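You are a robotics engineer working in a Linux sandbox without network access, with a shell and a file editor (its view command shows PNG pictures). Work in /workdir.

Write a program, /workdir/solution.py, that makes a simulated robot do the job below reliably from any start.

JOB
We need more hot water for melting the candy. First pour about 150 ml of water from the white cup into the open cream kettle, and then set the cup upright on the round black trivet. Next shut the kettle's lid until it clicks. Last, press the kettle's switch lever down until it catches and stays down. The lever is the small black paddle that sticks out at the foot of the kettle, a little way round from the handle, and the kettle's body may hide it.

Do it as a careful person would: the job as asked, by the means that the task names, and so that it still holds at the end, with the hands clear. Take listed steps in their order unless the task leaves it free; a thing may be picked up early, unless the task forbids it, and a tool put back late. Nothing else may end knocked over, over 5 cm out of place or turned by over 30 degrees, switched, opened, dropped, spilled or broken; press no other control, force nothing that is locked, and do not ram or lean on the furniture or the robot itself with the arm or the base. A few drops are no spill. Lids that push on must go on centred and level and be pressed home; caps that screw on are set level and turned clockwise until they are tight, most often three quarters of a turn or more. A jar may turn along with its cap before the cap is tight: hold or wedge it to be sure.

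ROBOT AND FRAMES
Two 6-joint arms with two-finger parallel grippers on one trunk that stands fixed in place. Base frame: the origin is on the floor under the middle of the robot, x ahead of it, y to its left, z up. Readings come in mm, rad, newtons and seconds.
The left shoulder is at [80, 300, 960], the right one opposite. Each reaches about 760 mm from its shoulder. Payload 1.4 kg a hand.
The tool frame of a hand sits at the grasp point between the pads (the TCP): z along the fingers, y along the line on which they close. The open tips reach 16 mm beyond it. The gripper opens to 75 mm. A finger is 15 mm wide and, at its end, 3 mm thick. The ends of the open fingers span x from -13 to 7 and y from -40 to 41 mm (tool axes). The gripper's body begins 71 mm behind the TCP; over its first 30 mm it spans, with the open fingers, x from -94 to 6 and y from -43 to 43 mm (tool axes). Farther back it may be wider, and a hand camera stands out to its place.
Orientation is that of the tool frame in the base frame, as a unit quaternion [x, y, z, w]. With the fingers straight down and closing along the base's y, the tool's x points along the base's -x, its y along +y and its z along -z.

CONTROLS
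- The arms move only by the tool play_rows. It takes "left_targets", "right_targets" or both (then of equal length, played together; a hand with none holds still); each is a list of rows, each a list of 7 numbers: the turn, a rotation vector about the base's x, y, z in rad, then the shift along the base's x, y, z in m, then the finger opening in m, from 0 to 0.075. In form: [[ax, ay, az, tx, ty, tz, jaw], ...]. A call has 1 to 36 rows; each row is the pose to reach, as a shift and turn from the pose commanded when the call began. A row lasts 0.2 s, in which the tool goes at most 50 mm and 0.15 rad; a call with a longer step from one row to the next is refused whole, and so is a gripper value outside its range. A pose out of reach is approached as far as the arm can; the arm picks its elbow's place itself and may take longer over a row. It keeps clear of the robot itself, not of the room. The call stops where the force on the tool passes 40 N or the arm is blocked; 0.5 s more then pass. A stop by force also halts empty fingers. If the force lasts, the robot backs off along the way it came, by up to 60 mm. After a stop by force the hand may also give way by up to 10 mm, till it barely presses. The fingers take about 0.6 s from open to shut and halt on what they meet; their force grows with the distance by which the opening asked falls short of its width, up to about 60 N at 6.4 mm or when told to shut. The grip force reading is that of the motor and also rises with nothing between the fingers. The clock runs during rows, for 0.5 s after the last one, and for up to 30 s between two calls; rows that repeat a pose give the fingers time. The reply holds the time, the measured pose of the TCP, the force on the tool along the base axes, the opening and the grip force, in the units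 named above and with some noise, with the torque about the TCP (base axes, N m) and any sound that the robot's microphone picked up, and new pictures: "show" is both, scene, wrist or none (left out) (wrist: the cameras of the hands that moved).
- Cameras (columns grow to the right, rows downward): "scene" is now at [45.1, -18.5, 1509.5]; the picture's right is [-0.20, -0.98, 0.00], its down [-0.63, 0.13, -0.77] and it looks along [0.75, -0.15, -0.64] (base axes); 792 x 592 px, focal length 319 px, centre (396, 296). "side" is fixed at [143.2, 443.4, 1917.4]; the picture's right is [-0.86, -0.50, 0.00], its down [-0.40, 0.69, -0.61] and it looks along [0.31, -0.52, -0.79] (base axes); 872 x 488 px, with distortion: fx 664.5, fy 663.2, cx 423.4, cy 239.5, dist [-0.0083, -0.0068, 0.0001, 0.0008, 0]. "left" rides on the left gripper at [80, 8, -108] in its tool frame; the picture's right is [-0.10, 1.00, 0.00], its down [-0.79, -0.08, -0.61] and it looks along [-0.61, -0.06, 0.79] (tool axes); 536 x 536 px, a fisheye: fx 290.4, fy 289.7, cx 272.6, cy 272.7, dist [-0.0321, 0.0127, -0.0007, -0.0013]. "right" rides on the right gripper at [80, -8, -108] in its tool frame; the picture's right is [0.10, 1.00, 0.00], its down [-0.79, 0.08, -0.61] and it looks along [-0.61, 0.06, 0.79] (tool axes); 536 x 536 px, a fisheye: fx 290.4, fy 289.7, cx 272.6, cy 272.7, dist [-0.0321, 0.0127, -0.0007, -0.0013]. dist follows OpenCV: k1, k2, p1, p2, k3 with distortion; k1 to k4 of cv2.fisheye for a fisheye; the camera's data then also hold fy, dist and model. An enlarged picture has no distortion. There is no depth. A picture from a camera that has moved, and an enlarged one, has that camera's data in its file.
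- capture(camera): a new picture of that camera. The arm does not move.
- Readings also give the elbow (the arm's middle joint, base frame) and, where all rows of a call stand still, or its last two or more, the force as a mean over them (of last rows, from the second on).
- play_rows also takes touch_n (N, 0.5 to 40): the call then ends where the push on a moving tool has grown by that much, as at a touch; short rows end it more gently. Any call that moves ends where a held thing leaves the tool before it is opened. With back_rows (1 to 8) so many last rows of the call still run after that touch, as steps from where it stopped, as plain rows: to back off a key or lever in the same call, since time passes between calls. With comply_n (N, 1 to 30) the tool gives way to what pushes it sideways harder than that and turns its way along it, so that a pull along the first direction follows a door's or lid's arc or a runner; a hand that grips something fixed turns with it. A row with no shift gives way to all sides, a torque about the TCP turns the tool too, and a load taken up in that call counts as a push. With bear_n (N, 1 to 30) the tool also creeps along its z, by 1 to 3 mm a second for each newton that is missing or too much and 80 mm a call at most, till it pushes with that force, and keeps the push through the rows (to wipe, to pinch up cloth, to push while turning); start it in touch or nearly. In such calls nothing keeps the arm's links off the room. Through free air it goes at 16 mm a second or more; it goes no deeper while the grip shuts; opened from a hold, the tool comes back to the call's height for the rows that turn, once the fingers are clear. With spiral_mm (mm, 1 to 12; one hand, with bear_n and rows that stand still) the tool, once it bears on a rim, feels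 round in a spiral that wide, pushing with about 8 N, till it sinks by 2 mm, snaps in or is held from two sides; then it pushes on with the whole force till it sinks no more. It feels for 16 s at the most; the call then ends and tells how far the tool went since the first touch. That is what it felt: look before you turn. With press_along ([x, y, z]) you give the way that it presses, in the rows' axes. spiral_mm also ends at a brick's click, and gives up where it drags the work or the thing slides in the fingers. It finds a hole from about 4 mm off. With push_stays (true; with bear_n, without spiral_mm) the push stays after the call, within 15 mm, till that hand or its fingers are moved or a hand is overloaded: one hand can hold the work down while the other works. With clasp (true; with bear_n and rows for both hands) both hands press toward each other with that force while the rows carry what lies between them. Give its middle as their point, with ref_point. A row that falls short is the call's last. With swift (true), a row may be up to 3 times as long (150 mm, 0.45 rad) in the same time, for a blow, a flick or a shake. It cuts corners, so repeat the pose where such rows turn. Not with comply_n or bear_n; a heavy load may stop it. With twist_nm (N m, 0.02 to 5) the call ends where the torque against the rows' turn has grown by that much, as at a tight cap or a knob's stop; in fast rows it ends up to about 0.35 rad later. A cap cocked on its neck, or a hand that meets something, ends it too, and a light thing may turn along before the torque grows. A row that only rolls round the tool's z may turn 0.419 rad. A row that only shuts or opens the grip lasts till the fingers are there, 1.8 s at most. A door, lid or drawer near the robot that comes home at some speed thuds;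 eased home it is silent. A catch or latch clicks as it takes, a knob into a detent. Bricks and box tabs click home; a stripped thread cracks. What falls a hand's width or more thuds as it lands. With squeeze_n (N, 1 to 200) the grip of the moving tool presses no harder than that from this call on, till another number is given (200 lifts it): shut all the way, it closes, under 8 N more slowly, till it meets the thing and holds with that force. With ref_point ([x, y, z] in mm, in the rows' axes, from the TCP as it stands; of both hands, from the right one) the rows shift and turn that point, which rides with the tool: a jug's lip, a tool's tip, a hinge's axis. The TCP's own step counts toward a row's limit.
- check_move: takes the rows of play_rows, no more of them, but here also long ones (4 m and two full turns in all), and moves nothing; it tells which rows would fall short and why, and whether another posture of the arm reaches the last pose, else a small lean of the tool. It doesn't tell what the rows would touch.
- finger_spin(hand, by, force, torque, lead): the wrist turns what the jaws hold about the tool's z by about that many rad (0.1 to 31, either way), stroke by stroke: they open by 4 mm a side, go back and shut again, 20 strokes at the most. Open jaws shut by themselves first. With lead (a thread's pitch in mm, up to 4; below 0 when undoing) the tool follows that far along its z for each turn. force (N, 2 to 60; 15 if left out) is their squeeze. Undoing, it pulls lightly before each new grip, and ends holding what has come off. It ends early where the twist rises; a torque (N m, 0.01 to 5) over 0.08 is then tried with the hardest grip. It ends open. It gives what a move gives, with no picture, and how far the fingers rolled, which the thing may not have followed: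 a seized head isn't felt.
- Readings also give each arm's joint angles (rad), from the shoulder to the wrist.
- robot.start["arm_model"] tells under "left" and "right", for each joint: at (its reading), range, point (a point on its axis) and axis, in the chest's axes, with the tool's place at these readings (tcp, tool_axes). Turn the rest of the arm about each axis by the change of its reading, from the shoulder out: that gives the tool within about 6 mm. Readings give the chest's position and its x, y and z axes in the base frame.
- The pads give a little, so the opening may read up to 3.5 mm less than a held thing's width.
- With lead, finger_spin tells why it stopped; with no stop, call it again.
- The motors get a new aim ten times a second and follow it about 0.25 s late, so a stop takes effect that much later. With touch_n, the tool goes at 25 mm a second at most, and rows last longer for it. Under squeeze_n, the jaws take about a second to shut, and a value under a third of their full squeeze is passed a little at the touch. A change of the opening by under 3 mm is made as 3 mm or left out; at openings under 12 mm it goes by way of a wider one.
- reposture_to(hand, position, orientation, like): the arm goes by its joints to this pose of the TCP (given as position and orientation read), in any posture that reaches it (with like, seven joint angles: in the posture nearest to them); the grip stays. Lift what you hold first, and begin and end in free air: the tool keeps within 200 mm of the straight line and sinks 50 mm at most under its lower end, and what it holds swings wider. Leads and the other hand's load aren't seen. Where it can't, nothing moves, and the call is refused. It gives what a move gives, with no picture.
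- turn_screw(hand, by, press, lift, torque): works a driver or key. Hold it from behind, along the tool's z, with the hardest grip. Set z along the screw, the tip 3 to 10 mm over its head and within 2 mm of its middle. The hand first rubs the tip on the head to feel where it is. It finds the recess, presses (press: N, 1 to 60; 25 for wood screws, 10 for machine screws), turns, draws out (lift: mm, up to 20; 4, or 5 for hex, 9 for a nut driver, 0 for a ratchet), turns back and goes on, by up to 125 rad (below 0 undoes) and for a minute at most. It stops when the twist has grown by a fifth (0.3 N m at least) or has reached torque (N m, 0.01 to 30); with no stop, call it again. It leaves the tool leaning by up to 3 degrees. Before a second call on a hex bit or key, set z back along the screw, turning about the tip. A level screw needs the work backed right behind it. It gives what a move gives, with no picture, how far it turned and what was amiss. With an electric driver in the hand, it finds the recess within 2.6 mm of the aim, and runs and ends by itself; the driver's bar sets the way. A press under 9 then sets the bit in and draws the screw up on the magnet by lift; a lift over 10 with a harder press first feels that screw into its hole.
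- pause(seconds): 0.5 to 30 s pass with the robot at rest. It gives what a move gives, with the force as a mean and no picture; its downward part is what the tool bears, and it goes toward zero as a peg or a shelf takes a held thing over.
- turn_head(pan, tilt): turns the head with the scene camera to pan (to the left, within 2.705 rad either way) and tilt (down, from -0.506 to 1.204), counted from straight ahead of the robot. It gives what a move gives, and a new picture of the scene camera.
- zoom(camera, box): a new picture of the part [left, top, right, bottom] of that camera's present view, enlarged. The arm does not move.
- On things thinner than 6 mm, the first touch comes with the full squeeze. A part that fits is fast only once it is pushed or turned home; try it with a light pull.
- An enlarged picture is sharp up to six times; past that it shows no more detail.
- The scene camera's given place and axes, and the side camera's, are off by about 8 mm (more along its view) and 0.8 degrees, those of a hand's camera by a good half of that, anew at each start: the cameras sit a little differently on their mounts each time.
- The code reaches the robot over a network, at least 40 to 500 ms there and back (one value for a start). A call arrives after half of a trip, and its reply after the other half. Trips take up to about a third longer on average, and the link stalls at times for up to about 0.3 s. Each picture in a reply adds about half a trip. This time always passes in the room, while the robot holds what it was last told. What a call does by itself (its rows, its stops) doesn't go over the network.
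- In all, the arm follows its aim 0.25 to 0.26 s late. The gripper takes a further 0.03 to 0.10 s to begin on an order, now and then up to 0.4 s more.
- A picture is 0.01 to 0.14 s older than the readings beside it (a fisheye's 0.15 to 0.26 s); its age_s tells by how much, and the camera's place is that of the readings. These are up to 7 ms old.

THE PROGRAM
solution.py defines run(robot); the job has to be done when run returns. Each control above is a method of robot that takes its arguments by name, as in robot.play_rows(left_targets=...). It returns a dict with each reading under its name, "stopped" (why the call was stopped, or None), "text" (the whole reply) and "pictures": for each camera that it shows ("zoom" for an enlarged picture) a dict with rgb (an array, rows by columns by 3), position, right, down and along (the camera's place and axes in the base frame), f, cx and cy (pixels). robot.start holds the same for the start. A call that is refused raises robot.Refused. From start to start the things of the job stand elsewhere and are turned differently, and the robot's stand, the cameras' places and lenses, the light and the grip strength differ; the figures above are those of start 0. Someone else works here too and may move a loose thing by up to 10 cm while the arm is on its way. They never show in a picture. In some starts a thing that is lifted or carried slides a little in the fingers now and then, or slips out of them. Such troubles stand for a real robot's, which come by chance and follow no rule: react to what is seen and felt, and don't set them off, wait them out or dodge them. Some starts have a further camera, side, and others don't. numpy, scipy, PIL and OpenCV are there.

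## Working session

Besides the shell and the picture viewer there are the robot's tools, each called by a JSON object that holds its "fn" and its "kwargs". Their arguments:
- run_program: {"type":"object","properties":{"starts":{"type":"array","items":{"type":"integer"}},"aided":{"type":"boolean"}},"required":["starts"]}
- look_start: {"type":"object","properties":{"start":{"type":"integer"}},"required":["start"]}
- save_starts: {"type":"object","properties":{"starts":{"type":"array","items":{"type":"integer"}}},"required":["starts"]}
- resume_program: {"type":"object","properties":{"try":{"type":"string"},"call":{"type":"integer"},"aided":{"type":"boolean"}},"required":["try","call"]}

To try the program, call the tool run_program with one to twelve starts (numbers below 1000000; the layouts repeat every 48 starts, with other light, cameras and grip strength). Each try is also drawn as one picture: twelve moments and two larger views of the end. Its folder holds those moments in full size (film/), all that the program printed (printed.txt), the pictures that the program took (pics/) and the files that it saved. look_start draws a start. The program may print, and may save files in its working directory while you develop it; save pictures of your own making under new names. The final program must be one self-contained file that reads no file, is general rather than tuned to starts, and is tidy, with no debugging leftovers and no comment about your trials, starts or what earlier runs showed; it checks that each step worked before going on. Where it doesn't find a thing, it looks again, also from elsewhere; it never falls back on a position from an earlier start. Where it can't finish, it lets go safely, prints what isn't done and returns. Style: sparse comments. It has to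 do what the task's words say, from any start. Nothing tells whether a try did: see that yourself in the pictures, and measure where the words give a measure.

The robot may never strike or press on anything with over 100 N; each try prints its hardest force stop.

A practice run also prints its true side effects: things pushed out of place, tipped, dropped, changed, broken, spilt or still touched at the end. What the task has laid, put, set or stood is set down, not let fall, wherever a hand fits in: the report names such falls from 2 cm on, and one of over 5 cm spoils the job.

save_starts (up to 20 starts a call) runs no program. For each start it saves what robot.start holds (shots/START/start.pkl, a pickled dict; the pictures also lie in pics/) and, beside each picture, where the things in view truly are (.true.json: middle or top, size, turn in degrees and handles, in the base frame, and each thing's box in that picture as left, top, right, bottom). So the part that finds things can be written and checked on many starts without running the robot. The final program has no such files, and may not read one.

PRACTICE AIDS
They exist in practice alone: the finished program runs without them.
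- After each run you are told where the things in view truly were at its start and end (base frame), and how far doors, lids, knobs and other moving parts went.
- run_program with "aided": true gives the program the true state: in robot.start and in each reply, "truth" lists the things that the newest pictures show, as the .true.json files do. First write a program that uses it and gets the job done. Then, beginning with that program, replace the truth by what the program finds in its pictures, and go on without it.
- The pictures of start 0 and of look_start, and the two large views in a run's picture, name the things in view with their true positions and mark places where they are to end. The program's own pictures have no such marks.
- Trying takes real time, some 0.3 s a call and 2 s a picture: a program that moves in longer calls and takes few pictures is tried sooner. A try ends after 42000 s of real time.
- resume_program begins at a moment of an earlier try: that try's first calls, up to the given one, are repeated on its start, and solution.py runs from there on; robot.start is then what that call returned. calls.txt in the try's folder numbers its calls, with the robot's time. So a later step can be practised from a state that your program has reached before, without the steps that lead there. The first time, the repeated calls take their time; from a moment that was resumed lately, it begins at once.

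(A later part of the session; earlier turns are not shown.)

{"fn": "run_program", "kwargs": {"starts": [32,27,1,8]}}

```text
start 32: the program ran to its end; ended at 245 s after 91 calls; force stops 0; side effects: none; picture: runs/037_start32/film.png
truly, at the start (base frame, mm): white cup middle [584.0, -101.0, 958.0], turned -19.0 degrees; kettle middle [600.0, 130.0, 1024.0], turned 110.0 degrees; trivet middle [584.0, -307.0, 919.0], turned -67.0 degrees; kettle lid middle [592.0, 150.0, 1182.0], turned to 82.0 degrees (shut 0.0, open 82.0); kettle switch middle [683.0, 185.0, 948.0], turned to 0.0 degrees (shut 0.0, open 14.0); oven temperature dial middle [365.0, 403.0, 816.0], turned to -0.0 degrees (shut 0.0, open 260.0); hob four zone key middle [472.0, 443.0, 916.0], slid to -0.0 (shut 0.0, open 2.0); hob three zone key middle [472.0, 483.0, 916.0], slid to -0.0 (shut 0.0, open 2.0); hob two zone key middle [472.0, 523.0, 916.0], slid to -0.0 (shut 0.0, open 2.0); hob one zone key middle [472.0, 563.0, 916.0], slid to -0.0 (shut 0.0, open 2.0); kettle base middle [611.0, 100.0, 921.0], turned -71.0 degrees; hob plus key middle [472.0, 623.0, 916.0], slid to -0.0 (shut 0.0, open 2.0)
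truly, at the end (base frame, mm): white cup middle [588.0, -306.0, 976.0], turned -48.0 degrees; kettle middle [600.0, 130.0, 1024.0], turned 110.0 degrees; trivet middle [584.0, -307.0, 919.0], turned -67.0 degrees; kettle lid middle [609.0, 103.0, 1125.0], turned to -0.0 degrees (shut 0.0, open 82.0); kettle switch middle [682.0, 184.0, 939.0], turned to 14.0 degrees (shut 0.0, open 14.0); hob three zone key middle [472.0, 483.0, 916.0], slid to -0.0 (shut 0.0, open 2.0); hob four zone key middle [472.0, 443.0, 916.0], slid to -0.0 (shut 0.0, open 2.0); hob two zone key middle [472.0, 523.0, 916.0], slid to -0.0 (shut 0.0, open 2.0); hob one zone key middle [472.0, 563.0, 916.0], slid to -0.0 (shut 0.0, open 2.0); oven temperature dial middle [365.0, 403.0, 816.0], turned to -0.0 degrees (shut 0.0, open 260.0); hob plus key middle [472.0, 623.0, 916.0], slid to -0.0 (shut 0.0, open 2.0); hob minus key middle [472.0, 663.0, 916.0], slid to -0.0 (shut 0.0, open 2.0); hob power key middle [472.0, 703.0, 916.0], slid to -0.0 (shut 0.0, open 2.0); oven mode dial middle [365.0, 743.0, 816.0], turned to -0.0 degrees (shut 0.0, open 270.0)
truly, parts that move: kettle lid turns from 0 (shut) to 82 (open) degrees: 82 at the start, -0 to 82 on the way, -0 at the end; kettle switch turns from 0 (shut) to 14 (open) degrees: 0 at the start, 0 to 14 on the way, 14 at the end; oven temperature dial turns from 0 (shut) to 260 (open) degrees: -0 at the start, -0 to -0 on the way, -0 at the end; hob four zone key slides from 0 (shut) to 2 (open) mm: -0 at the start, -0 to -0 on the way, -0 at the end; hob three zone key slides from 0 (shut) to 2 (open) mm: -0 at the start, -0 to -0 on the way, -0 at the end; hob two zone key slides from 0 (shut) to 2 (open) mm: -0 at the start, -0 to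 -0 on the way, -0 at the end; hob one zone key slides from 0 (shut) to 2 (open) mm: -0 at the start, -0 to -0 on the way, -0 at the end; hob plus key slides from 0 (shut) to 2 (open) mm: -0 at the start, -0 to -0 on the way, -0 at the end
Poured about 150 ml.
Done.
r30 194ml low:see_held_cup=0.74 o7.9 o7.9/198ml o7.6/49ml l:click21N l:click10N lit t244

start 27: the program ran to its end; ended at 244 s after 91 calls; force stops 0; side effects: none; picture: runs/037_start27/film.png
truly, at the start (base frame, mm): white cup middle [462.0, -26.0, 958.0], turned 175.0 degrees; kettle middle [650.0, 80.0, 1024.0], turned 110.0 degrees; trivet middle [614.0, -344.0, 919.0], turned 175.0 degrees; kettle lid middle [642.0, 100.0, 1182.0], turned to 82.0 degrees (shut 0.0, open 82.0); kettle switch middle [733.0, 135.0, 948.0], turned to 0.0 degrees (shut 0.0, open 14.0); oven temperature dial middle [415.0, 353.0, 816.0], turned to 0.0 degrees (shut 0.0, open 260.0); hob three zone key middle [522.0, 433.0, 916.0], slid to -0.0 (shut 0.0, open 2.0); hob two zone key middle [522.0, 473.0, 916.0], slid to -0.0 (shut 0.0, open 2.0); hob one zone key middle [522.0, 513.0, 916.0], slid to -0.0 (shut 0.0, open 2.0); hob plus key middle [522.0, 573.0, 916.0], slid to -0.0 (shut 0.0, open 2.0); hob minus key middle [522.0, 613.0, 916.0], slid to -0.0 (shut 0.0, open 2.0); oven mode dial middle [415.0, 693.0, 816.0], turned to -0.0 degrees (shut 0.0, open 270.0); hob power key middle [522.0, 653.0, 916.0], slid to -0.0 (shut 0.0, open 2.0); kettle base middle [661.0, 50.0, 921.0], turned -71.0 degrees; oven door middle [444.0, 523.0, 530.0], turned to -0.0 degrees (shut 0.0, open 88.0)
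truly, at the end (base frame, mm): white cup middle [621.0, -346.0, 976.0], turned 135.0 degrees; kettle middle [650.0, 78.0, 1024.0], turned 109.0 degrees; trivet middle [614.0, -344.0, 919.0], turned 175.0 degrees; kettle lid middle [659.0, 52.0, 1125.0], turned to -0.0 degrees (shut 0.0, open 82.0); kettle switch middle [733.0, 132.0, 939.0], turned to 14.0 degrees (shut 0.0, open 14.0); hob two zone key middle [522.0, 473.0, 916.0], slid to -0.0 (shut 0.0, open 2.0); hob one zone key middle [522.0, 513.0, 916.0], slid to -0.0 (shut 0.0, open 2.0); hob three zone key middle [522.0, 433.0, 916.0], slid to -0.0 (shut 0.0, open 2.0); hob four zone key middle [522.0, 393.0, 916.0], slid to -0.0 (shut 0.0, open 2.0); hob plus key middle [522.0, 573.0, 916.0], slid to -0.0 (shut 0.0, open 2.0); oven temperature dial middle [415.0, 353.0, 816.0], turned to 0.0 degrees (shut 0.0, open 260.0); hob minus key middle [522.0, 613.0, 916.0], slid to -0.0 (shut 0.0, open 2.0); hob power key middle [522.0, 653.0, 916.0], slid to -0.0 (shut 0.0, open 2.0); oven mode dial middle [415.0, 693.0, 816.0], turned to -0.0 degrees (shut 0.0, open 270.0)
truly, parts that move: kettle lid turns from 0 (shut) to 82 (open) degrees: 82 at the start, -0 to 82 on the way, -0 at the end; kettle switch turns from 0 (shut) to 14 (open) degrees: 0 at the start, 0 to 14 on the way, 14 at the end; oven temperature dial turns from 0 (shut) to 260 (open) degrees: 0 at the start, 0 to 0 on the way, 0 at the end; hob three zone key slides from 0 (shut) to 2 (open) mm: -0 at the start, -0 to -0 on the way, -0 at the end; hob two zone key slides from 0 (shut) to 2 (open) mm: -0 at the start, -0 to -0 on the way, -0 at the end; hob one zone key slides from 0 (shut) to 2 (open) mm: -0 at the start, -0 to -0 on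 the way, -0 at the end; hob plus key slides from 0 (shut) to 2 (open) mm: -0 at the start, -0 to -0 on the way, -0 at the end; hob minus key slides from 0 (shut) to 2 (open) mm: -0 at the start, -0 to -0 on the way, -0 at the end
Poured about 146 ml.
Done.
r30 192ml o8.7 o8.7/199ml o8.2/53ml l:click12N err13@84 l:click6N lit t244

start 1: the program ran to its end; ended at 266 s after 84 calls; force stops 0; side effects: none; picture: runs/037_start1/film.png
truly, at the start (base frame, mm): white cup middle [540.0, -43.0, 958.0], turned 102.0 degrees; kettle middle [550.0, 180.0, 1024.0], turned 110.0 degrees; trivet middle [426.0, -246.0, 919.0], turned -91.0 degrees; kettle lid middle [542.0, 200.0, 1182.0], turned to 82.0 degrees (shut 0.0, open 82.0); kettle switch middle [633.0, 235.0, 948.0], turned to 0.0 degrees (shut 0.0, open 14.0); hob four zone key middle [422.0, 493.0, 916.0], slid to -0.0 (shut 0.0, open 2.0); oven temperature dial middle [315.0, 453.0, 816.0], turned to -0.0 degrees (shut 0.0, open 260.0); hob three zone key middle [422.0, 533.0, 916.0], slid to -0.0 (shut 0.0, open 2.0); hob two zone key middle [422.0, 573.0, 916.0], slid to -0.0 (shut 0.0, open 2.0); kettle base middle [561.0, 150.0, 921.0], turned -71.0 degrees; hob one zone key middle [422.0, 613.0, 916.0], slid to -0.0 (shut 0.0, open 2.0); hob plus key middle [422.0, 673.0, 916.0], slid to -0.0 (shut 0.0, open 2.0); hob minus key middle [422.0, 713.0, 916.0], slid to -0.0 (shut 0.0, open 2.0)
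truly, at the end (base frame, mm): white cup middle [434.0, -245.0, 976.0], turned 74.0 degrees; kettle middle [550.0, 180.0, 1024.0], turned 110.0 degrees; trivet middle [426.0, -246.0, 919.0], turned -91.0 degrees; kettle lid middle [559.0, 153.0, 1125.0], turned to -0.0 degrees (shut 0.0, open 82.0); kettle switch middle [632.0, 234.0, 939.0], turned to 14.0 degrees (shut 0.0, open 14.0); hob four zone key middle [422.0, 493.0, 916.0], slid to -0.0 (shut 0.0, open 2.0); hob three zone key middle [422.0, 533.0, 916.0], slid to -0.0 (shut 0.0, open 2.0); hob two zone key middle [422.0, 573.0, 916.0], slid to -0.0 (shut 0.0, open 2.0); oven temperature dial middle [315.0, 453.0, 816.0], turned to -0.0 degrees (shut 0.0, open 260.0); hob one zone key middle [422.0, 613.0, 916.0], slid to -0.0 (shut 0.0, open 2.0); hob minus key middle [422.0, 713.0, 916.0], slid to -0.0 (shut 0.0, open 2.0); oven mode dial middle [315.0, 793.0, 816.0], turned to -0.0 degrees (shut 0.0, open 270.0)
truly, parts that move: kettle lid turns from 0 (shut) to 82 (open) degrees: 82 at the start, 0 to 82 on the way, -0 at the end; kettle switch turns from 0 (shut) to 14 (open) degrees: 0 at the start, 0 to 14 on the way, 14 at the end; hob four zone key slides from 0 (shut) to 2 (open) mm: -0 at the start, -0 to -0 on the way, -0 at the end; oven temperature dial turns from 0 (shut) to 260 (open) degrees: -0 at the start, -0 to -0 on the way, -0 at the end; hob three zone key slides from 0 (shut) to 2 (open) mm: -0 at the start, -0 to -0 on the way, -0 at the end; hob two zone key slides from 0 (shut) to 2 (open) mm: -0 at the start, -0 to -0 on the way, -0 at the end; hob one zone key slides from 0 (shut) to 2 (open) mm: -0 at the start, -0 to -0 on the way, -0 at the end; hob plus key slides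 from 0 (shut) to 2 (open) mm: -0 at the start, -0 to -0 on the way, -0 at the end
Poured about 144 ml.
Done.
r35 195ml o8.4 o8.4/202ml o8.3/58ml l:click15N err14@70 l:click6N err14@81 lit t265

start 8: the program ran to its end; ended at 282 s after 92 calls; force stops 0; side effects: none; picture: runs/037_start8/film.png
truly, at the start (base frame, mm): white cup middle [417.0, -119.0, 958.0], turned -93.0 degrees; kettle middle [600.0, 30.0, 1024.0], turned 110.0 degrees; trivet middle [566.0, -309.0, 919.0], turned 32.0 degrees; kettle lid middle [592.0, 50.0, 1182.0], turned to 82.0 degrees (shut 0.0, open 82.0); kettle switch middle [683.0, 85.0, 948.0], turned to 0.0 degrees (shut 0.0, open 14.0); oven temperature dial middle [365.0, 303.0, 816.0], turned to -0.0 degrees (shut 0.0, open 260.0); hob four zone key middle [472.0, 343.0, 916.0], slid to -0.0 (shut 0.0, open 2.0); hob three zone key middle [472.0, 383.0, 916.0], slid to -0.0 (shut 0.0, open 2.0); hob two zone key middle [472.0, 423.0, 916.0], slid to -0.0 (shut 0.0, open 2.0); hob one zone key middle [472.0, 463.0, 916.0], slid to -0.0 (shut 0.0, open 2.0); hob plus key middle [472.0, 523.0, 916.0], slid to -0.0 (shut 0.0, open 2.0); hob minus key middle [472.0, 563.0, 916.0], slid to -0.0 (shut 0.0, open 2.0); hob power key middle [472.0, 603.0, 916.0], slid to -0.0 (shut 0.0, open 2.0); oven mode dial middle [365.0, 643.0, 816.0], turned to -0.0 degrees (shut 0.0, open 270.0); oven door middle [394.0, 473.0, 530.0], turned to -0.0 degrees (shut 0.0, open 88.0); kettle base middle [611.0, 0.0, 921.0], turned -71.0 degrees
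truly, at the end (base frame, mm): white cup middle [570.0, -308.0, 976.0], turned -133.0 degrees; kettle middle [600.0, 29.0, 1024.0], turned 110.0 degrees; trivet middle [566.0, -309.0, 919.0], turned 31.0 degrees; kettle lid middle [609.0, 3.0, 1125.0], turned to -0.0 degrees (shut 0.0, open 82.0); kettle switch middle [682.0, 83.0, 939.0], turned to 14.0 degrees (shut 0.0, open 14.0); hob one zone key middle [472.0, 463.0, 916.0], slid to -0.0 (shut 0.0, open 2.0); hob plus key middle [472.0, 523.0, 916.0], slid to -0.0 (shut 0.0, open 2.0); hob two zone key middle [472.0, 423.0, 916.0], slid to -0.0 (shut 0.0, open 2.0); hob minus key middle [472.0, 563.0, 916.0], slid to -0.0 (shut 0.0, open 2.0); hob three zone key middle [472.0, 383.0, 916.0], slid to -0.0 (shut 0.0, open 2.0); hob power key middle [472.0, 603.0, 916.0], slid to -0.0 (shut 0.0, open 2.0); hob four zone key middle [472.0, 343.0, 916.0], slid to -0.0 (shut 0.0, open 2.0); oven mode dial middle [365.0, 643.0, 816.0], turned to -0.0 degrees (shut 0.0, open 270.0); oven temperature dial middle [365.0, 303.0, 816.0], turned to -0.0 degrees (shut 0.0, open 260.0)
truly, parts that move: kettle lid turns from 0 (shut) to 82 (open) degrees: 82 at the start, -0 to 82 on the way, -0 at the end; kettle switch turns from 0 (shut) to 14 (open) degrees: 0 at the start, 0 to 14 on the way, 14 at the end; oven temperature dial turns from 0 (shut) to 260 (open) degrees: -0 at the start, -0 to -0 on the way, -0 at the end; hob four zone key slides from 0 (shut) to 2 (open) mm: -0 at the start, -0 to -0 on the way, -0 at the end; hob three zone key slides from 0 (shut) to 2 (open) mm: -0 at the start, -0 to -0 on the way, -0 at the end; hob two zone key slides from 0 (shut) to 2 (open) mm: -0 at the start, -0 to -0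 on the way, -0 at the end; hob one zone key slides from 0 (shut) to 2 (open) mm: -0 at the start, -0 to -0 on the way, -0 at the end; hob plus key slides from 0 (shut) to 2 (open) mm: -0 at the start, -0 to -0 on the way, -0 at the end
Poured about 140 ml.
Done.
r35 194ml o7.2 o7.2/200ml o6.4/60ml STOP@66 r:click32N err13@70 l:click10N lit t281
```

```bash
cd /workdir && sed -n 1,520p dev/S.py
```

```text
"""Pour 150 ml from the cup into the kettle, stand the cup on the trivet, shut the lid, switch on.

Lengths are in mm, joint angles in rad and all other angles in degrees.
"""
import copy
import re

import cv2
import numpy as np
from scipy import ndimage
from scipy.spatial.transform import Rotation

AHEAD, LEFT, UP = np.eye(3)


class Trouble(Exception):
    """A step cannot be finished."""


# ---------------------------------------------------------------- geometry

def norm(v):
    return np.linalg.norm(v, axis=-1)


def unit(v):
    return np.asarray(v, float) / norm(v)[..., None]


def wrap(angle):
    return (angle + 180) % 360 - 180


def turn(axis, angle):
    vec = np.radians(angle)[..., None] * unit(axis)
    return Rotation.from_rotvec(vec.reshape(-1, 3)).as_matrix().reshape(vec.shape + (3,))


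def heading(angle):
    a = np.radians(angle)
    return np.stack([np.cos(a), np.sin(a), 0 * a], -1)


def bearing(v):
    return np.degrees(np.arctan2(v[..., 1], v[..., 0]))


def tilt_of(axes):
    return np.degrees(np.arccos(np.clip(axes[..., 2, 2], -1, 1)))


def placed(origin, axes, points):
    return origin[..., None, :] + points @ np.swapaxes(axes, -1, -2)


def tool_axes(head, dip, roll=0.0):
    """Fingers along a heading and dipped; at roll 0 the camera is beneath them."""
    return turn(UP, head) @ turn(LEFT, 90 + dip) @ turn(UP, roll)


# ---------------------------------------------------------------- arms

SIDE = {"left": 1, "right": -1}
UPPER_ARM, FOREARM, WRIST = 264.0, 252.2, 73.8
ELBOW_OFFSET = -0.24013
TOOL = np.array([43.6, 0, 166.3])
CAMERA = np.array([80.0, 0, -108])
LOW = np.array([-2.58, -1.536, 0.035, -1.536, 0.035, -2.059])
HIGH = np.array([3.02, 2.059, 3.054, 1.536, 3.107, 2.059])
STIFFNESS = np.array([80, 80, 80, 10, 10, 10]) * 1000.0  # N mm / rad
FRICTION = np.array([3.5, 12, 7.5, 7, 5, 4.5]) / 1000  # rad by which a joint trails


def shoulder(hand):
    return np.array([60.0, 300 * SIDE[hand], 960])


def joints_for(hand, position, axes):
    """Joint angles for tool poses, and how far upper arm and forearm must span for them."""
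    side = SIDE[hand]
    wrist = position - axes @ TOOL - shoulder(hand)
    pan = np.arctan2(wrist[..., 1], wrist[..., 0])
    cos, sin = np.cos(pan)[..., None], np.sin(pan)[..., None]
    out = axes[..., 0, :] * cos + axes[..., 1, :] * sin
    across = axes[..., 1, :] * cos - axes[..., 0, :] * sin
    up = axes[..., 2, :]
    dip = np.arctan2(-up[..., 2], out[..., 2])
    swing = np.arcsin(np.clip(across[..., 2], -1, 1))
    far = norm(wrist[..., :2]) - 20 - WRIST * np.cos(dip)
    high = wrist[..., 2] + WRIST * np.sin(dip)
    span = np.hypot(far, high)
    bend = np.arccos(np.clip((span**2 - UPPER_ARM**2 - FOREARM**2) / (2 * UPPER_ARM * FOREARM), -1, 0.98))
    lift = np.arctan2(far, high) - np.arctan2(FOREARM * np.sin(bend), UPPER_ARM + FOREARM * np.cos(bend))
    elbow = bend - ELBOW_OFFSET
    x_along = out[..., 0] * np.cos(dip) - up[..., 0] * np.sin(dip)
    x_below = -out[..., 0] * np.sin(dip) - up[..., 0] * np.cos(dip)
    roll = np.arctan2(across[..., 0] * np.cos(swing) - x_along * np.sin(swing), x_below)
    pitch = dip + np.pi / 2 - lift - elbow
    return np.stack([-side * pan, lift, elbow, pitch, np.pi / 2 + side * swing, -side * roll], -1), span


def links(hand, q):
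    """Places of the shoulder, the elbow and the two wrist joints."""
    out = heading(np.degrees(-SIDE[hand] * q[..., 0]))
    leans = np.cumsum(q[..., 1:4], -1) + [0, ELBOW_OFFSET, 0]
    chain = [shoulder(hand) + 20 * out]
    for k, length in enumerate((UPPER_ARM, FOREARM, WRIST)):
        lean = leans[..., k, None]
        chain.append(chain[-1] + length * (out * np.sin(lean) + UP * np.cos(lean)))
    return chain


def tool_pose(hand, q):
    side, a = SIDE[hand], np.degrees(q)
    axes = (turn(UP, -side * a[..., 0]) @ turn(LEFT, a[..., 1:4].sum(-1))
            @ turn(AHEAD, side * (90 - a[..., 4])) @ turn(UP, -side * a[..., 5]))
    return links(hand, q)[-1] + axes @ TOOL, axes


def jacobian(hand, q, point):
    """Shift of a point of the tool for each joint, in mm / rad."""
    position, axes = tool_pose(hand, q[..., None, :] + 1e-4 * np.eye(7)[:, 1:])
    at = position + axes @ point
    return (at[..., 1:, :] - at[..., :1, :]) / 1e-4


def joint_room(q):
    return np.minimum(q - LOW, HIGH - q).min(-1)


def densify(path, step=0.03):
    parts = [np.linspace(a, b, int(abs(b - a).max() / step) + 2)[1:] for a, b in zip(path, path[1:])]
    return np.vstack([path[0]] + parts)


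class Arm:
    """Moves one soft arm along joint paths, making up for its sag and friction."""

    def __init__(self, rig, hand):
        self.rig, self.hand = rig, hand
        self.aim, self.jaw, self.adrift = self.q, self.opening, False
        self.drag = np.zeros(6)
        self.trail = []  # the way by which it has entered a tight place
        self.force, self.force_at = np.zeros(3), np.zeros(3)

    @property
    def pose(self):
        state = self.rig.state
        return (np.array(state[self.hand + "_position"], float),
                Rotation.from_quat(state[self.hand + "_orientation"]).as_matrix())

    @property
    def q(self):
        return joints_for(self.hand, *self.pose)[0]

    @property
    def opening(self):
        return self.rig.state[self.hand + "_opening"]

    def give(self, q, force):
        return (jacobian(self.hand, q, self.force_at) @ force[..., None])[..., 0] / STIFFNESS

    def timed(self, path, speed, spin):
        path = densify(path)
        position, axes = tool_pose(self.hand, path)
        angles = Rotation.from_matrix(axes[1:] @ np.swapaxes(axes[:-1], 1, 2)).magnitude()
        times = np.max([norm(np.diff(position, axis=0)) / speed, np.degrees(angles) / spin,
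                        abs(np.diff(path, axis=0)).max(1) / 0.5], axis=0)
        times = np.r_[0, np.cumsum(times + 1e-9)]
        count = int(times[-1] / 0.2 + min(2.0, np.sqrt(times[-1] / 0.2))) + 1
        pace = np.minimum(3, np.minimum(np.arange(count) + 1, count - np.arange(count)))
        at = np.cumsum(pace) / pace.sum() * times[-1]
        return np.stack([np.interp(at, times, column) for column in path.T], 1)

    def follow(self, path, speed=150, spin=28, jaw=None, force=None, lead=0, rest=0):
        """Runs through joint angles. The force that the tool bears changes over `lead` rows first."""
        start = self.q
        rows = self.timed([start, *path], speed, spin)
        rows = np.vstack([np.tile(start, (lead, 1)), rows, np.tile(rows[-1], (rest, 1))])
        share = np.minimum(1, (np.arange(len(rows)) + 1) / (lead or len(rows) - rest))[:, None]
        forces = self.force + share * (0 if force is None else force - self.force)
        aims = rows - self.give(rows, forces)
        for k, step in enumerate(np.diff(np.vstack([start, rows]), axis=0)):
            self.drag = np.clip(self.drag + step / FRICTION, -1, 1)
            aims[k] += FRICTION * self.drag
        self.force = forces[-1]
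        return self.play(aims, jaw)

    def settle(self):
        """A stop leaves the commanded pose unknown; in free air it follows from the readings."""
        if self.adrift:
            self.aim, self.adrift = self.q + FRICTION * self.drag - self.give(self.q, self.force), False

    def grip(self, jaw, rows=4):
        return self.play(np.tile(self.aim, (rows, 1)), jaw)

    def play(self, aims, jaw=None):
        self.jaw = self.jaw if jaw is None else jaw
        aims = np.clip(aims, np.maximum(LOW, [-9, -9, 0.1 - ELBOW_OFFSET, -9, -9, -9]) + 0.02, HIGH - 0.02)
        aims = np.vstack([self.aim, aims])
        position, axes = tool_pose(self.hand, aims)
        angles = Rotation.from_matrix(axes[1:] @ np.swapaxes(axes[:-1], 1, 2)).magnitude()
        splits = np.maximum(norm(np.diff(position, axis=0)) / 45, angles / 0.135).astype(int) + 2
        aims = np.vstack([np.linspace(a, b, n)[1:] for a, b, n in zip(aims, aims[1:], splits)])
        for part in np.array_split(aims, (len(aims) + 35) // 36):
            origin, frame = tool_pose(self.hand, self.aim)
            position, axes = tool_pose(self.hand, part)
            rows = np.c_[Rotation.from_matrix(axes @ frame.T).as_rotvec(), (position - origin) / 1000,
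                         np.full(len(part), np.clip(self.jaw, 0, 75) / 1000)]
            reply = self.rig.call("play_rows", **{self.hand + "_targets": rows.tolist()})
            short = np.array(re.findall(r"short by ([\d.]+) mm and ([\d.]+) rad", reply["text"]), float).reshape(-1, 2)
            if reply["stopped"] or (short > [3, 0.1]).any():
                self.aim, self.adrift = self.q, True
                return False
            self.aim, self.adrift = part[-1], self.adrift or len(short) > 0
        return True


# ---------------------------------------------------------------- shapes

COUNTER = 910.0
CUP_HEIGHT, CUP_BORE, CUP_RADIUS = 95.0, 39.8, 43.7
KETTLE_TOP, TRIVET_TOP = 212.0, 18.0
HINGE, LID_OPEN, LID_AJAR = np.array([61.7, 0, 215]), 82.0, 3.0
KNOB = np.array([-74.5, 0, 12])  # its root, from the hinge
PADDLE = 116 * heading(-60.0) + 42 * UP
FINGER = np.array([[-33.5, 0, -23.4], [-10.6, 0, 11.7], [5.4, 0, 16.3], [5.4, 3, 16.3], [5.3, 7.5, -9.5],
                   [8.7, 16.7, -40.5], [8.7, 22.8, -56]])
CUP_OUTSIDE = np.array([(0, CUP_RADIUS), (-22, 43.3), (-45, 42.9), (-68, 39.6), (-91, 36.4), (-CUP_HEIGHT, 33.5)])
CUP_INSIDE = np.array([(0, CUP_BORE), (-45, 38.8), (-86.3, 32.7), (-86.4, 0)])


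def revolve(profile, step):
    return np.vstack([heading(np.arange(0.0, 360, step)) * r + z * UP for z, r in profile])


CUP_SHELL = revolve(CUP_OUTSIDE, 30)
CUP_BALLS = np.array([(0, 0, -20, 48.0), (0, 0, -70, 45.0)])
LINK_BALLS = 8
LID_FACE = np.array([(u, v, 3) for u in (-90, -78, -66, -54) for v in (-24, -8, 8, 24)])


def cup_volume(level, tilt):
    """Millilitres that lie below a level, counted from the middle of the tilted cup's rim."""
    z = np.arange(CUP_INSIDE[-2, 0] + 0.1, 0, 0.2)
    r = np.interp(-z, -CUP_INSIDE[:, 0], CUP_INSIDE[:, 1])
    lean = np.radians(max(tilt, 0.3))
    wet = np.clip((level - z * np.cos(lean)) / (r * np.sin(lean)), -1, 1)
    return (r**2 * (np.arccos(-wet) + wet * np.sqrt(1 - wet**2))).sum() * 0.2 / 1000


def spilling_tilt(volume):
    """The tilt at which the cup just keeps this much; water stands 2 mm proud of the lip."""
    tilts = np.arange(90.0, 0, -1)
    return np.interp(volume, [cup_volume(2 - CUP_BORE * np.sin(np.radians(t)), t) for t in tilts], tilts)


def cup_weight(volume):
    return -(2.75 + 0.0098 * volume) * UP


def hand_balls(hand, jaw):
    """The hand as balls (x, y, z, radius) in the tool frame; the first four are the fingers' ends."""
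    finger = [(2, 2, 10, 5), (0, 4, -3, 8), (-3, 7, -18, 11), (-18, 9, -28, 11), (-6, 11, -36, 13),
              (-8, 14, -55, 16), (-35, 14, -55, 16), (-60, 11, -57, 14), (-82, 11, -58, 14)]
    balls = [(x, s * (y + jaw / 2), z, r) for x, y, z, r in finger for s in (1, -1)]
    balls += [(x, y, -84, 19) for x in (-12, -44, -76) for y in (-30, 0, 30)]
    balls += [(-44, 0, z, 31) for z in (-120, -145, -168)] + [(-80, 0, -116, 22)]
    balls += [(x, y * SIDE[hand], z, r) for x, y, z, r in ((86, 8, -117, 19), (55, 6, -122, 9), (25, 4, -126, 9))]
    return np.array(balls, float)


def arm_balls(hand, q, jaw):
    balls = hand_balls(hand, jaw)
    _, elbow, cuff, wrist = links(hand, q)
    top = unit(np.cross(wrist - cuff, np.cross(UP, wrist - shoulder(hand))))
    along = [elbow + (cuff - elbow) * t for t in np.linspace(0, 1, 6)] + [(cuff + wrist) / 2, wrist + 52 * top]
    return (np.concatenate([placed(*tool_pose(hand, q), balls[:, :3]), np.stack(along, -2)], -2),
            np.r_[balls[:, 3], np.full(LINK_BALLS, 42)])


def hidden(eye, points, centres, radii):
    """Which points lie behind one of the balls as seen from the eye."""
    rays, balls = points - eye, centres - eye
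    along = unit(rays) @ np.swapaxes(balls, -1, -2)
    inside = ((balls**2).sum(-1) - radii**2)[..., None, :] < along**2
    return (inside & (along > 0) & (along < norm(rays)[..., None] + radii)).any(-1)


def segment_gap(points, a, b):
    t = np.clip((points - a) @ (b - a) / ((b - a) @ (b - a)), 0, 1)
    return norm(points - a - t[..., None] * (b - a))


def corner_gap(a, b):
    return np.hypot(np.maximum(a, 0), np.maximum(b, 0)) + np.minimum(np.maximum(a, b), 0)


class Kettle:
    """Its frame stands on the counter, with x toward the handle."""

    def __init__(self, foot, axes, lid=LID_OPEN):
        self.foot, self.axes, self.lid = foot, axes, lid
        self.mouth = self.at(KETTLE_TOP * UP)

    def at(self, points):
        return self.foot + np.asarray(points) @ self.axes.T

    def on_lid(self, points, angle):
        return self.at(HINGE + np.asarray(points) @ turn(LEFT, angle).T)

    def parts(self, points, lid=None):
        """Distances to body, spout, band, base, foot, mouth, handle, lid, stem, knob and lever."""
        p = (points - self.foot) @ self.axes
        x, y, z = np.moveaxis(p, -1, 0)
        u, v, w = np.moveaxis((p - HINGE) @ turn(LEFT, self.lid if lid is None else lid), -1, 0)
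        out, across, _ = np.moveaxis(p @ turn(UP, bearing(PADDLE)), -1, 0)
        r, on_lid, on_knob = np.hypot(x, y), np.hypot(u + HINGE[0], v), np.hypot(u - KNOB[0], v)
        loop = corner_gap(x + 0.031 * z - 99.5, abs(z - 127.3) - 38.5) - 30.3
        dome = 12 - 7.8 * np.minimum(on_lid / 60, 1)**2
        return np.array([
            corner_gap(r - np.interp(z, [36, 124, KETTLE_TOP], [79.2, 70.3, 60.8]), abs(z - 124) - 87),
            segment_gap(p, np.array([-50, 0, 190]), np.array([-69, 0, 204])) - 9,
            corner_gap(abs(r - 60.8) - 1.5, abs(z - 207.5) - 3.5),
            corner_gap(r - 89.7, abs(z - 13) - 12),
            corner_gap(r - 77.7, abs(z - 25) - 15),
            corner_gap(r - 58, abs(z - 211) - 0.6),
            np.maximum(corner_gap(abs(loop) - 2.1, abs(y) - 1.1) - 9, 50 - x),
            corner_gap(np.maximum(on_lid - 59.4, -103 - u), np.maximum(-4.2 - w, w - dome)),
            corner_gap(on_knob - 5.5, abs(w - 14) - 8),
            corner_gap(on_knob - 8.8, abs(w - 24.6) - 1.5) - 3,
            corner_gap(corner_gap(abs(out - 105) - 22, abs(across) - 11), abs(z - 38) - 3)])

    def gap(self, points, lid=None):
        return self.parts(points, lid)[:-1].min(0)


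# ---------------------------------------------------------------- planning

def excess(v):
    return np.maximum(v, 0)


def minimise(cost, low, high, count=900, rounds=22, guess=None):
    """Evolutionary search within a box; `cost` rates many candidates at once."""
    rng = np.random.default_rng(0)
    low, high = np.array(low, float), np.array(high, float)
    x = rng.uniform(low, high, (count, len(low)))
    if guess is not None:
        x[:30] = guess + np.linspace(0, 0.2, 30)[:, None] * (x[:30] - guess)
    c = cost(x)
    for k in range(rounds):
        keep = np.argsort(c)[:30]
        x, c = x[keep], c[keep]
        a, b, base = (x[rng.integers(n, size=120)] for n in (30, 30, max(4, 30 - 2 * k)))
        new = base + 0.6 * (a - b) + rng.normal(size=base.shape) * (high - low) * 0.05 * 0.85**k
        new = np.clip(new, low, high)
        x, c = np.vstack([x, new]), np.r_[c, cost(new)]
    return x[c.argmin()], c.min()


def strain(q, span):
    """Zero for an easy posture, 100 and more for one that the arm cannot take."""
    return 0.02 * excess(span - 480)**2 + 25 * excess(span - 508) + 1200 * excess(0.2 - joint_room(q))


def crowding(gap, wanted):
    return 100 * (excess(wanted - gap) / wanted)**2


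class Scene:
    """What stands on the counter, as far as it is known."""

    def __init__(self, kettle=None, cup=None, trivet=None):
        self.kettle, self.cup, self.trivet = kettle, cup, trivet

    def gap(self, points, lid=None):
        gaps = [points[..., 2] - COUNTER - 6]
        if self.kettle:
            gaps = [(points - self.kettle.foot) @ self.kettle.axes[:, 2] - 6, self.kettle.gap(points, lid)]
        for top, radius in ((self.cup, 45), (self.trivet, 90)):
            if top is not None:
                gaps.append(corner_gap(norm(points[..., :2] - top[:2]) - radius, points[..., 2] - top[2]))
        return np.min(gaps, axis=0)

    def arm_gaps(self, hand, q, jaw=0, lid=None):
        centres, radii = arm_balls(hand, q, jaw)
        return self.gap(centres, lid) - radii

    def route(self, hand, start, goal, jaw=0, hold=None):
        """Joint path that keeps clear of things and keeps a held cup from tilting further."""
        def rate(q):
            gap, tilt = self.arm_gaps(hand, q, jaw).min(-1), np.zeros(q.shape[:-1])
            if hold:
                rim, axes = hold.cup_pose(*tool_pose(hand, q))
                gap = np.minimum(gap, self.gap(placed(rim, axes, CUP_SHELL)).min(-1))
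                tilt = tilt_of(axes)
            return gap, tilt

        def path(bulge):
            return start + t * (goal - start) + 4 * t * (1 - t) * bulge[..., None, :]

        def cost(bulge):
            q = path(bulge)
            gap, tilt = rate(q)
            return (3 * excess(wanted - gap) + 6 * excess(tilt - steepest) + 1000 * excess(-joint_room(q))
                    + 1000 * excess(min(0.5, start[2], goal[2]) - q[..., 2])).max(-1) + 8 * norm(bulge)

        t = np.linspace(0, 1, 21)[:, None]
        ends, tilts = rate(np.array([start, goal]))
        wanted = np.interp(t[:, 0], [0, 0.3, 0.7, 1], np.minimum([ends[0], 45, 45, ends[1]], 45))
        steepest = max(tilts.max(), 20)
        bulge = np.zeros(6)
        if cost(bulge) > 3:
            bulge, worst = minimise(cost, [-0.6] * 6, [0.6] * 6, count=120, rounds=6)
            if worst > 70:
                raise Trouble(f"no free way for the {hand} arm")
        return path(bulge)[1:]


def fingertip(jaw, finger):
    return np.array([2, finger * (jaw / 2 + 2), 7])


def pointing(hand, target, angles, tip):
    axes = tool_axes(*np.moveaxis(angles, -1, 0))
    return joints_for(hand, target - axes @ tip, axes)


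def yielding(hand, q, tip, force):
    """Cost of how far the joints give under a downward push, and of their running out of range."""
    lever = jacobian(hand, q, tip)[..., 2]
    aim = q - lever * force / STIFFNESS
    return (lever**2 / STIFFNESS).sum(-1) + 100 * excess(0.05 - joint_room(aim))


def plan_sweep(scene, hand):
    """Joint path on which the shut fingertips tip the lid over, beside its knob."""
    kettle, tip = scene.kettle, fingertip(0.0, 0)
    angles = np.array([LID_OPEN + 28, LID_OPEN, 65, 48, 30])
    near = 27 * np.sign((shoulder(hand) - kettle.foot) @ kettle.axes[:, 1])
    spots = np.array([kettle.on_lid([-70, near, 13], a) for a in angles])

    def cost(x):
        q, span = pointing(hand, spots, x[:, None], tip)
        gaps = np.min([scene.arm_gaps(hand, q[:, k], lid=min(a, LID_OPEN)) for k, a in enumerate(angles)], axis=0)
        return strain(q, span).max(-1) + crowding(gaps[:, 10:].min(-1), 25) + 0.1 * abs(x[:, 2])

    ahead = bearing(kettle.foot - shoulder(hand))
    x, worst = minimise(cost, [ahead - 60, 0, -90], [ahead + 60, 70, 90], 300, 6)
    return worst, hand, pointing(hand, spots, x, tip)[0]


class Press:
    """How a fingertip, or both (finger 0), can come down on a spot through the given heights."""

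    def __init__(self, scene, hand, spot, jaw, finger, heights, rolls):
        self.hand, self.jaw, self.finger, self.heights = hand, jaw, finger, np.array(heights)
        self.tip = fingertip(jaw, finger) + (0 if finger else np.array([3, 0, -6]))
        self.angles = np.array([bearing(spot - shoulder(hand)), 42, 0])
        self.aim_at(scene, spot, [80, 42, rolls])

    def joints(self, height):
        return pointing(self.hand, self.spot + height * UP, self.angles, self.tip)[0]

    def aim_at(self, scene, spot, leeway):
        touching = [(1 - self.finger) // 2 + k for k in (0, 2)] if self.finger else range(10)

        def cost(x):
            q, span = pointing(self.hand, spot + self.heights[:, None] * UP, x[:, None], self.tip)
            gaps = np.delete(scene.arm_gaps(self.hand, q, self.jaw), touching, -1).min(1)
            gap = np.minimum(gaps.min(-1), gaps[:, -LINK_BALLS:].min(-1) - 14)
            outlook = scene.kettle.gap(placed(*tool_pose(self.hand, q[:, 0]), CAMERA[None]))[:, 0]
            awkward = excess(55 - outlook) + 0.05 * abs(x[:, 2]) if self.finger else 2 * excess(28 - x[:, 1])
            return strain(q, span).max(-1) + crowding(gap, 28) + yielding(self.hand, q[:, -1], self.tip, 30) + awkward

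        self.spot = spot
        self.angles, self.cost = minimise(cost, self.angles - leeway, self.angles + leeway, 900, 14)

    def way_out(self, scene):
        """The turn of the joints that leads from over the spot to free air."""
        def cost(x):
            q = self.joints(self.heights[0]) + t[:, None] * x[:, None]
            gap = scene.arm_gaps(self.hand, q, self.jaw).min(-1)
            position, axes = tool_pose(self.hand, q[:, -1])
            height = (position + axes @ self.tip - self.spot)[:, 2]
            return (3 * crowding(gap.min(-1), 25) + crowding(gap, 30).mean(-1) + 3 * crowding(gap[:, -1], 55)
                    + excess(60 - height) + 150 * norm(x)**2
                    + 500 * excess(np.maximum(0.15 - joint_room(q[:, -1]), 0.5 - q[:, -1, 2])))

        t = np.linspace(0, 1, 12)**1.5
        return minimise(cost, [-0.4] * 6, [0.4] * 6, 400, 12)[0]


class Hold:
    """How the cup, too wide for the jaws, sits in a pinch on its wall, to the left of the slanted fingers.

    The cup's frame lies in the middle of its rim, with x toward the pinch.
    """

    def __init__(self, slant, sunk=42.0):
        self.slant = slant
        tool = tool_axes(90.0, slant)
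        chord = max(sunk * np.cos(np.radians(slant)) + 9 * np.sin(np.radians(slant)), 30)
        wall = (np.sqrt(CUP_BORE**2 - chord**2 / 4) + CUP_RADIUS) / 2
        self.axes = tool.T
        self.origin = np.array([7, 0, 19 - sunk]) - self.axes @ [wall, -chord / 2, 0]

    def drooped(self):
        """The same hold once the cup hangs in it."""
        hold = copy.copy(self)
        hold.axes = self.axes @ turn(LEFT, -3.0)
        hold.origin = self.origin + (self.axes - hold.axes) @ [CUP_BORE, 0, -10]
        return hold

    def as_seen(self, tool, rim, cup_axes):
        hold = copy.copy(self)
        hold.origin, axis = (rim - tool[0]) @ tool[1], cup_axes[:, 2] @ tool[1]
        hold.axes = Rotation.align_vectors([axis], [self.axes[:, 2]])[0].as_matrix() @ self.axes
        return hold
```

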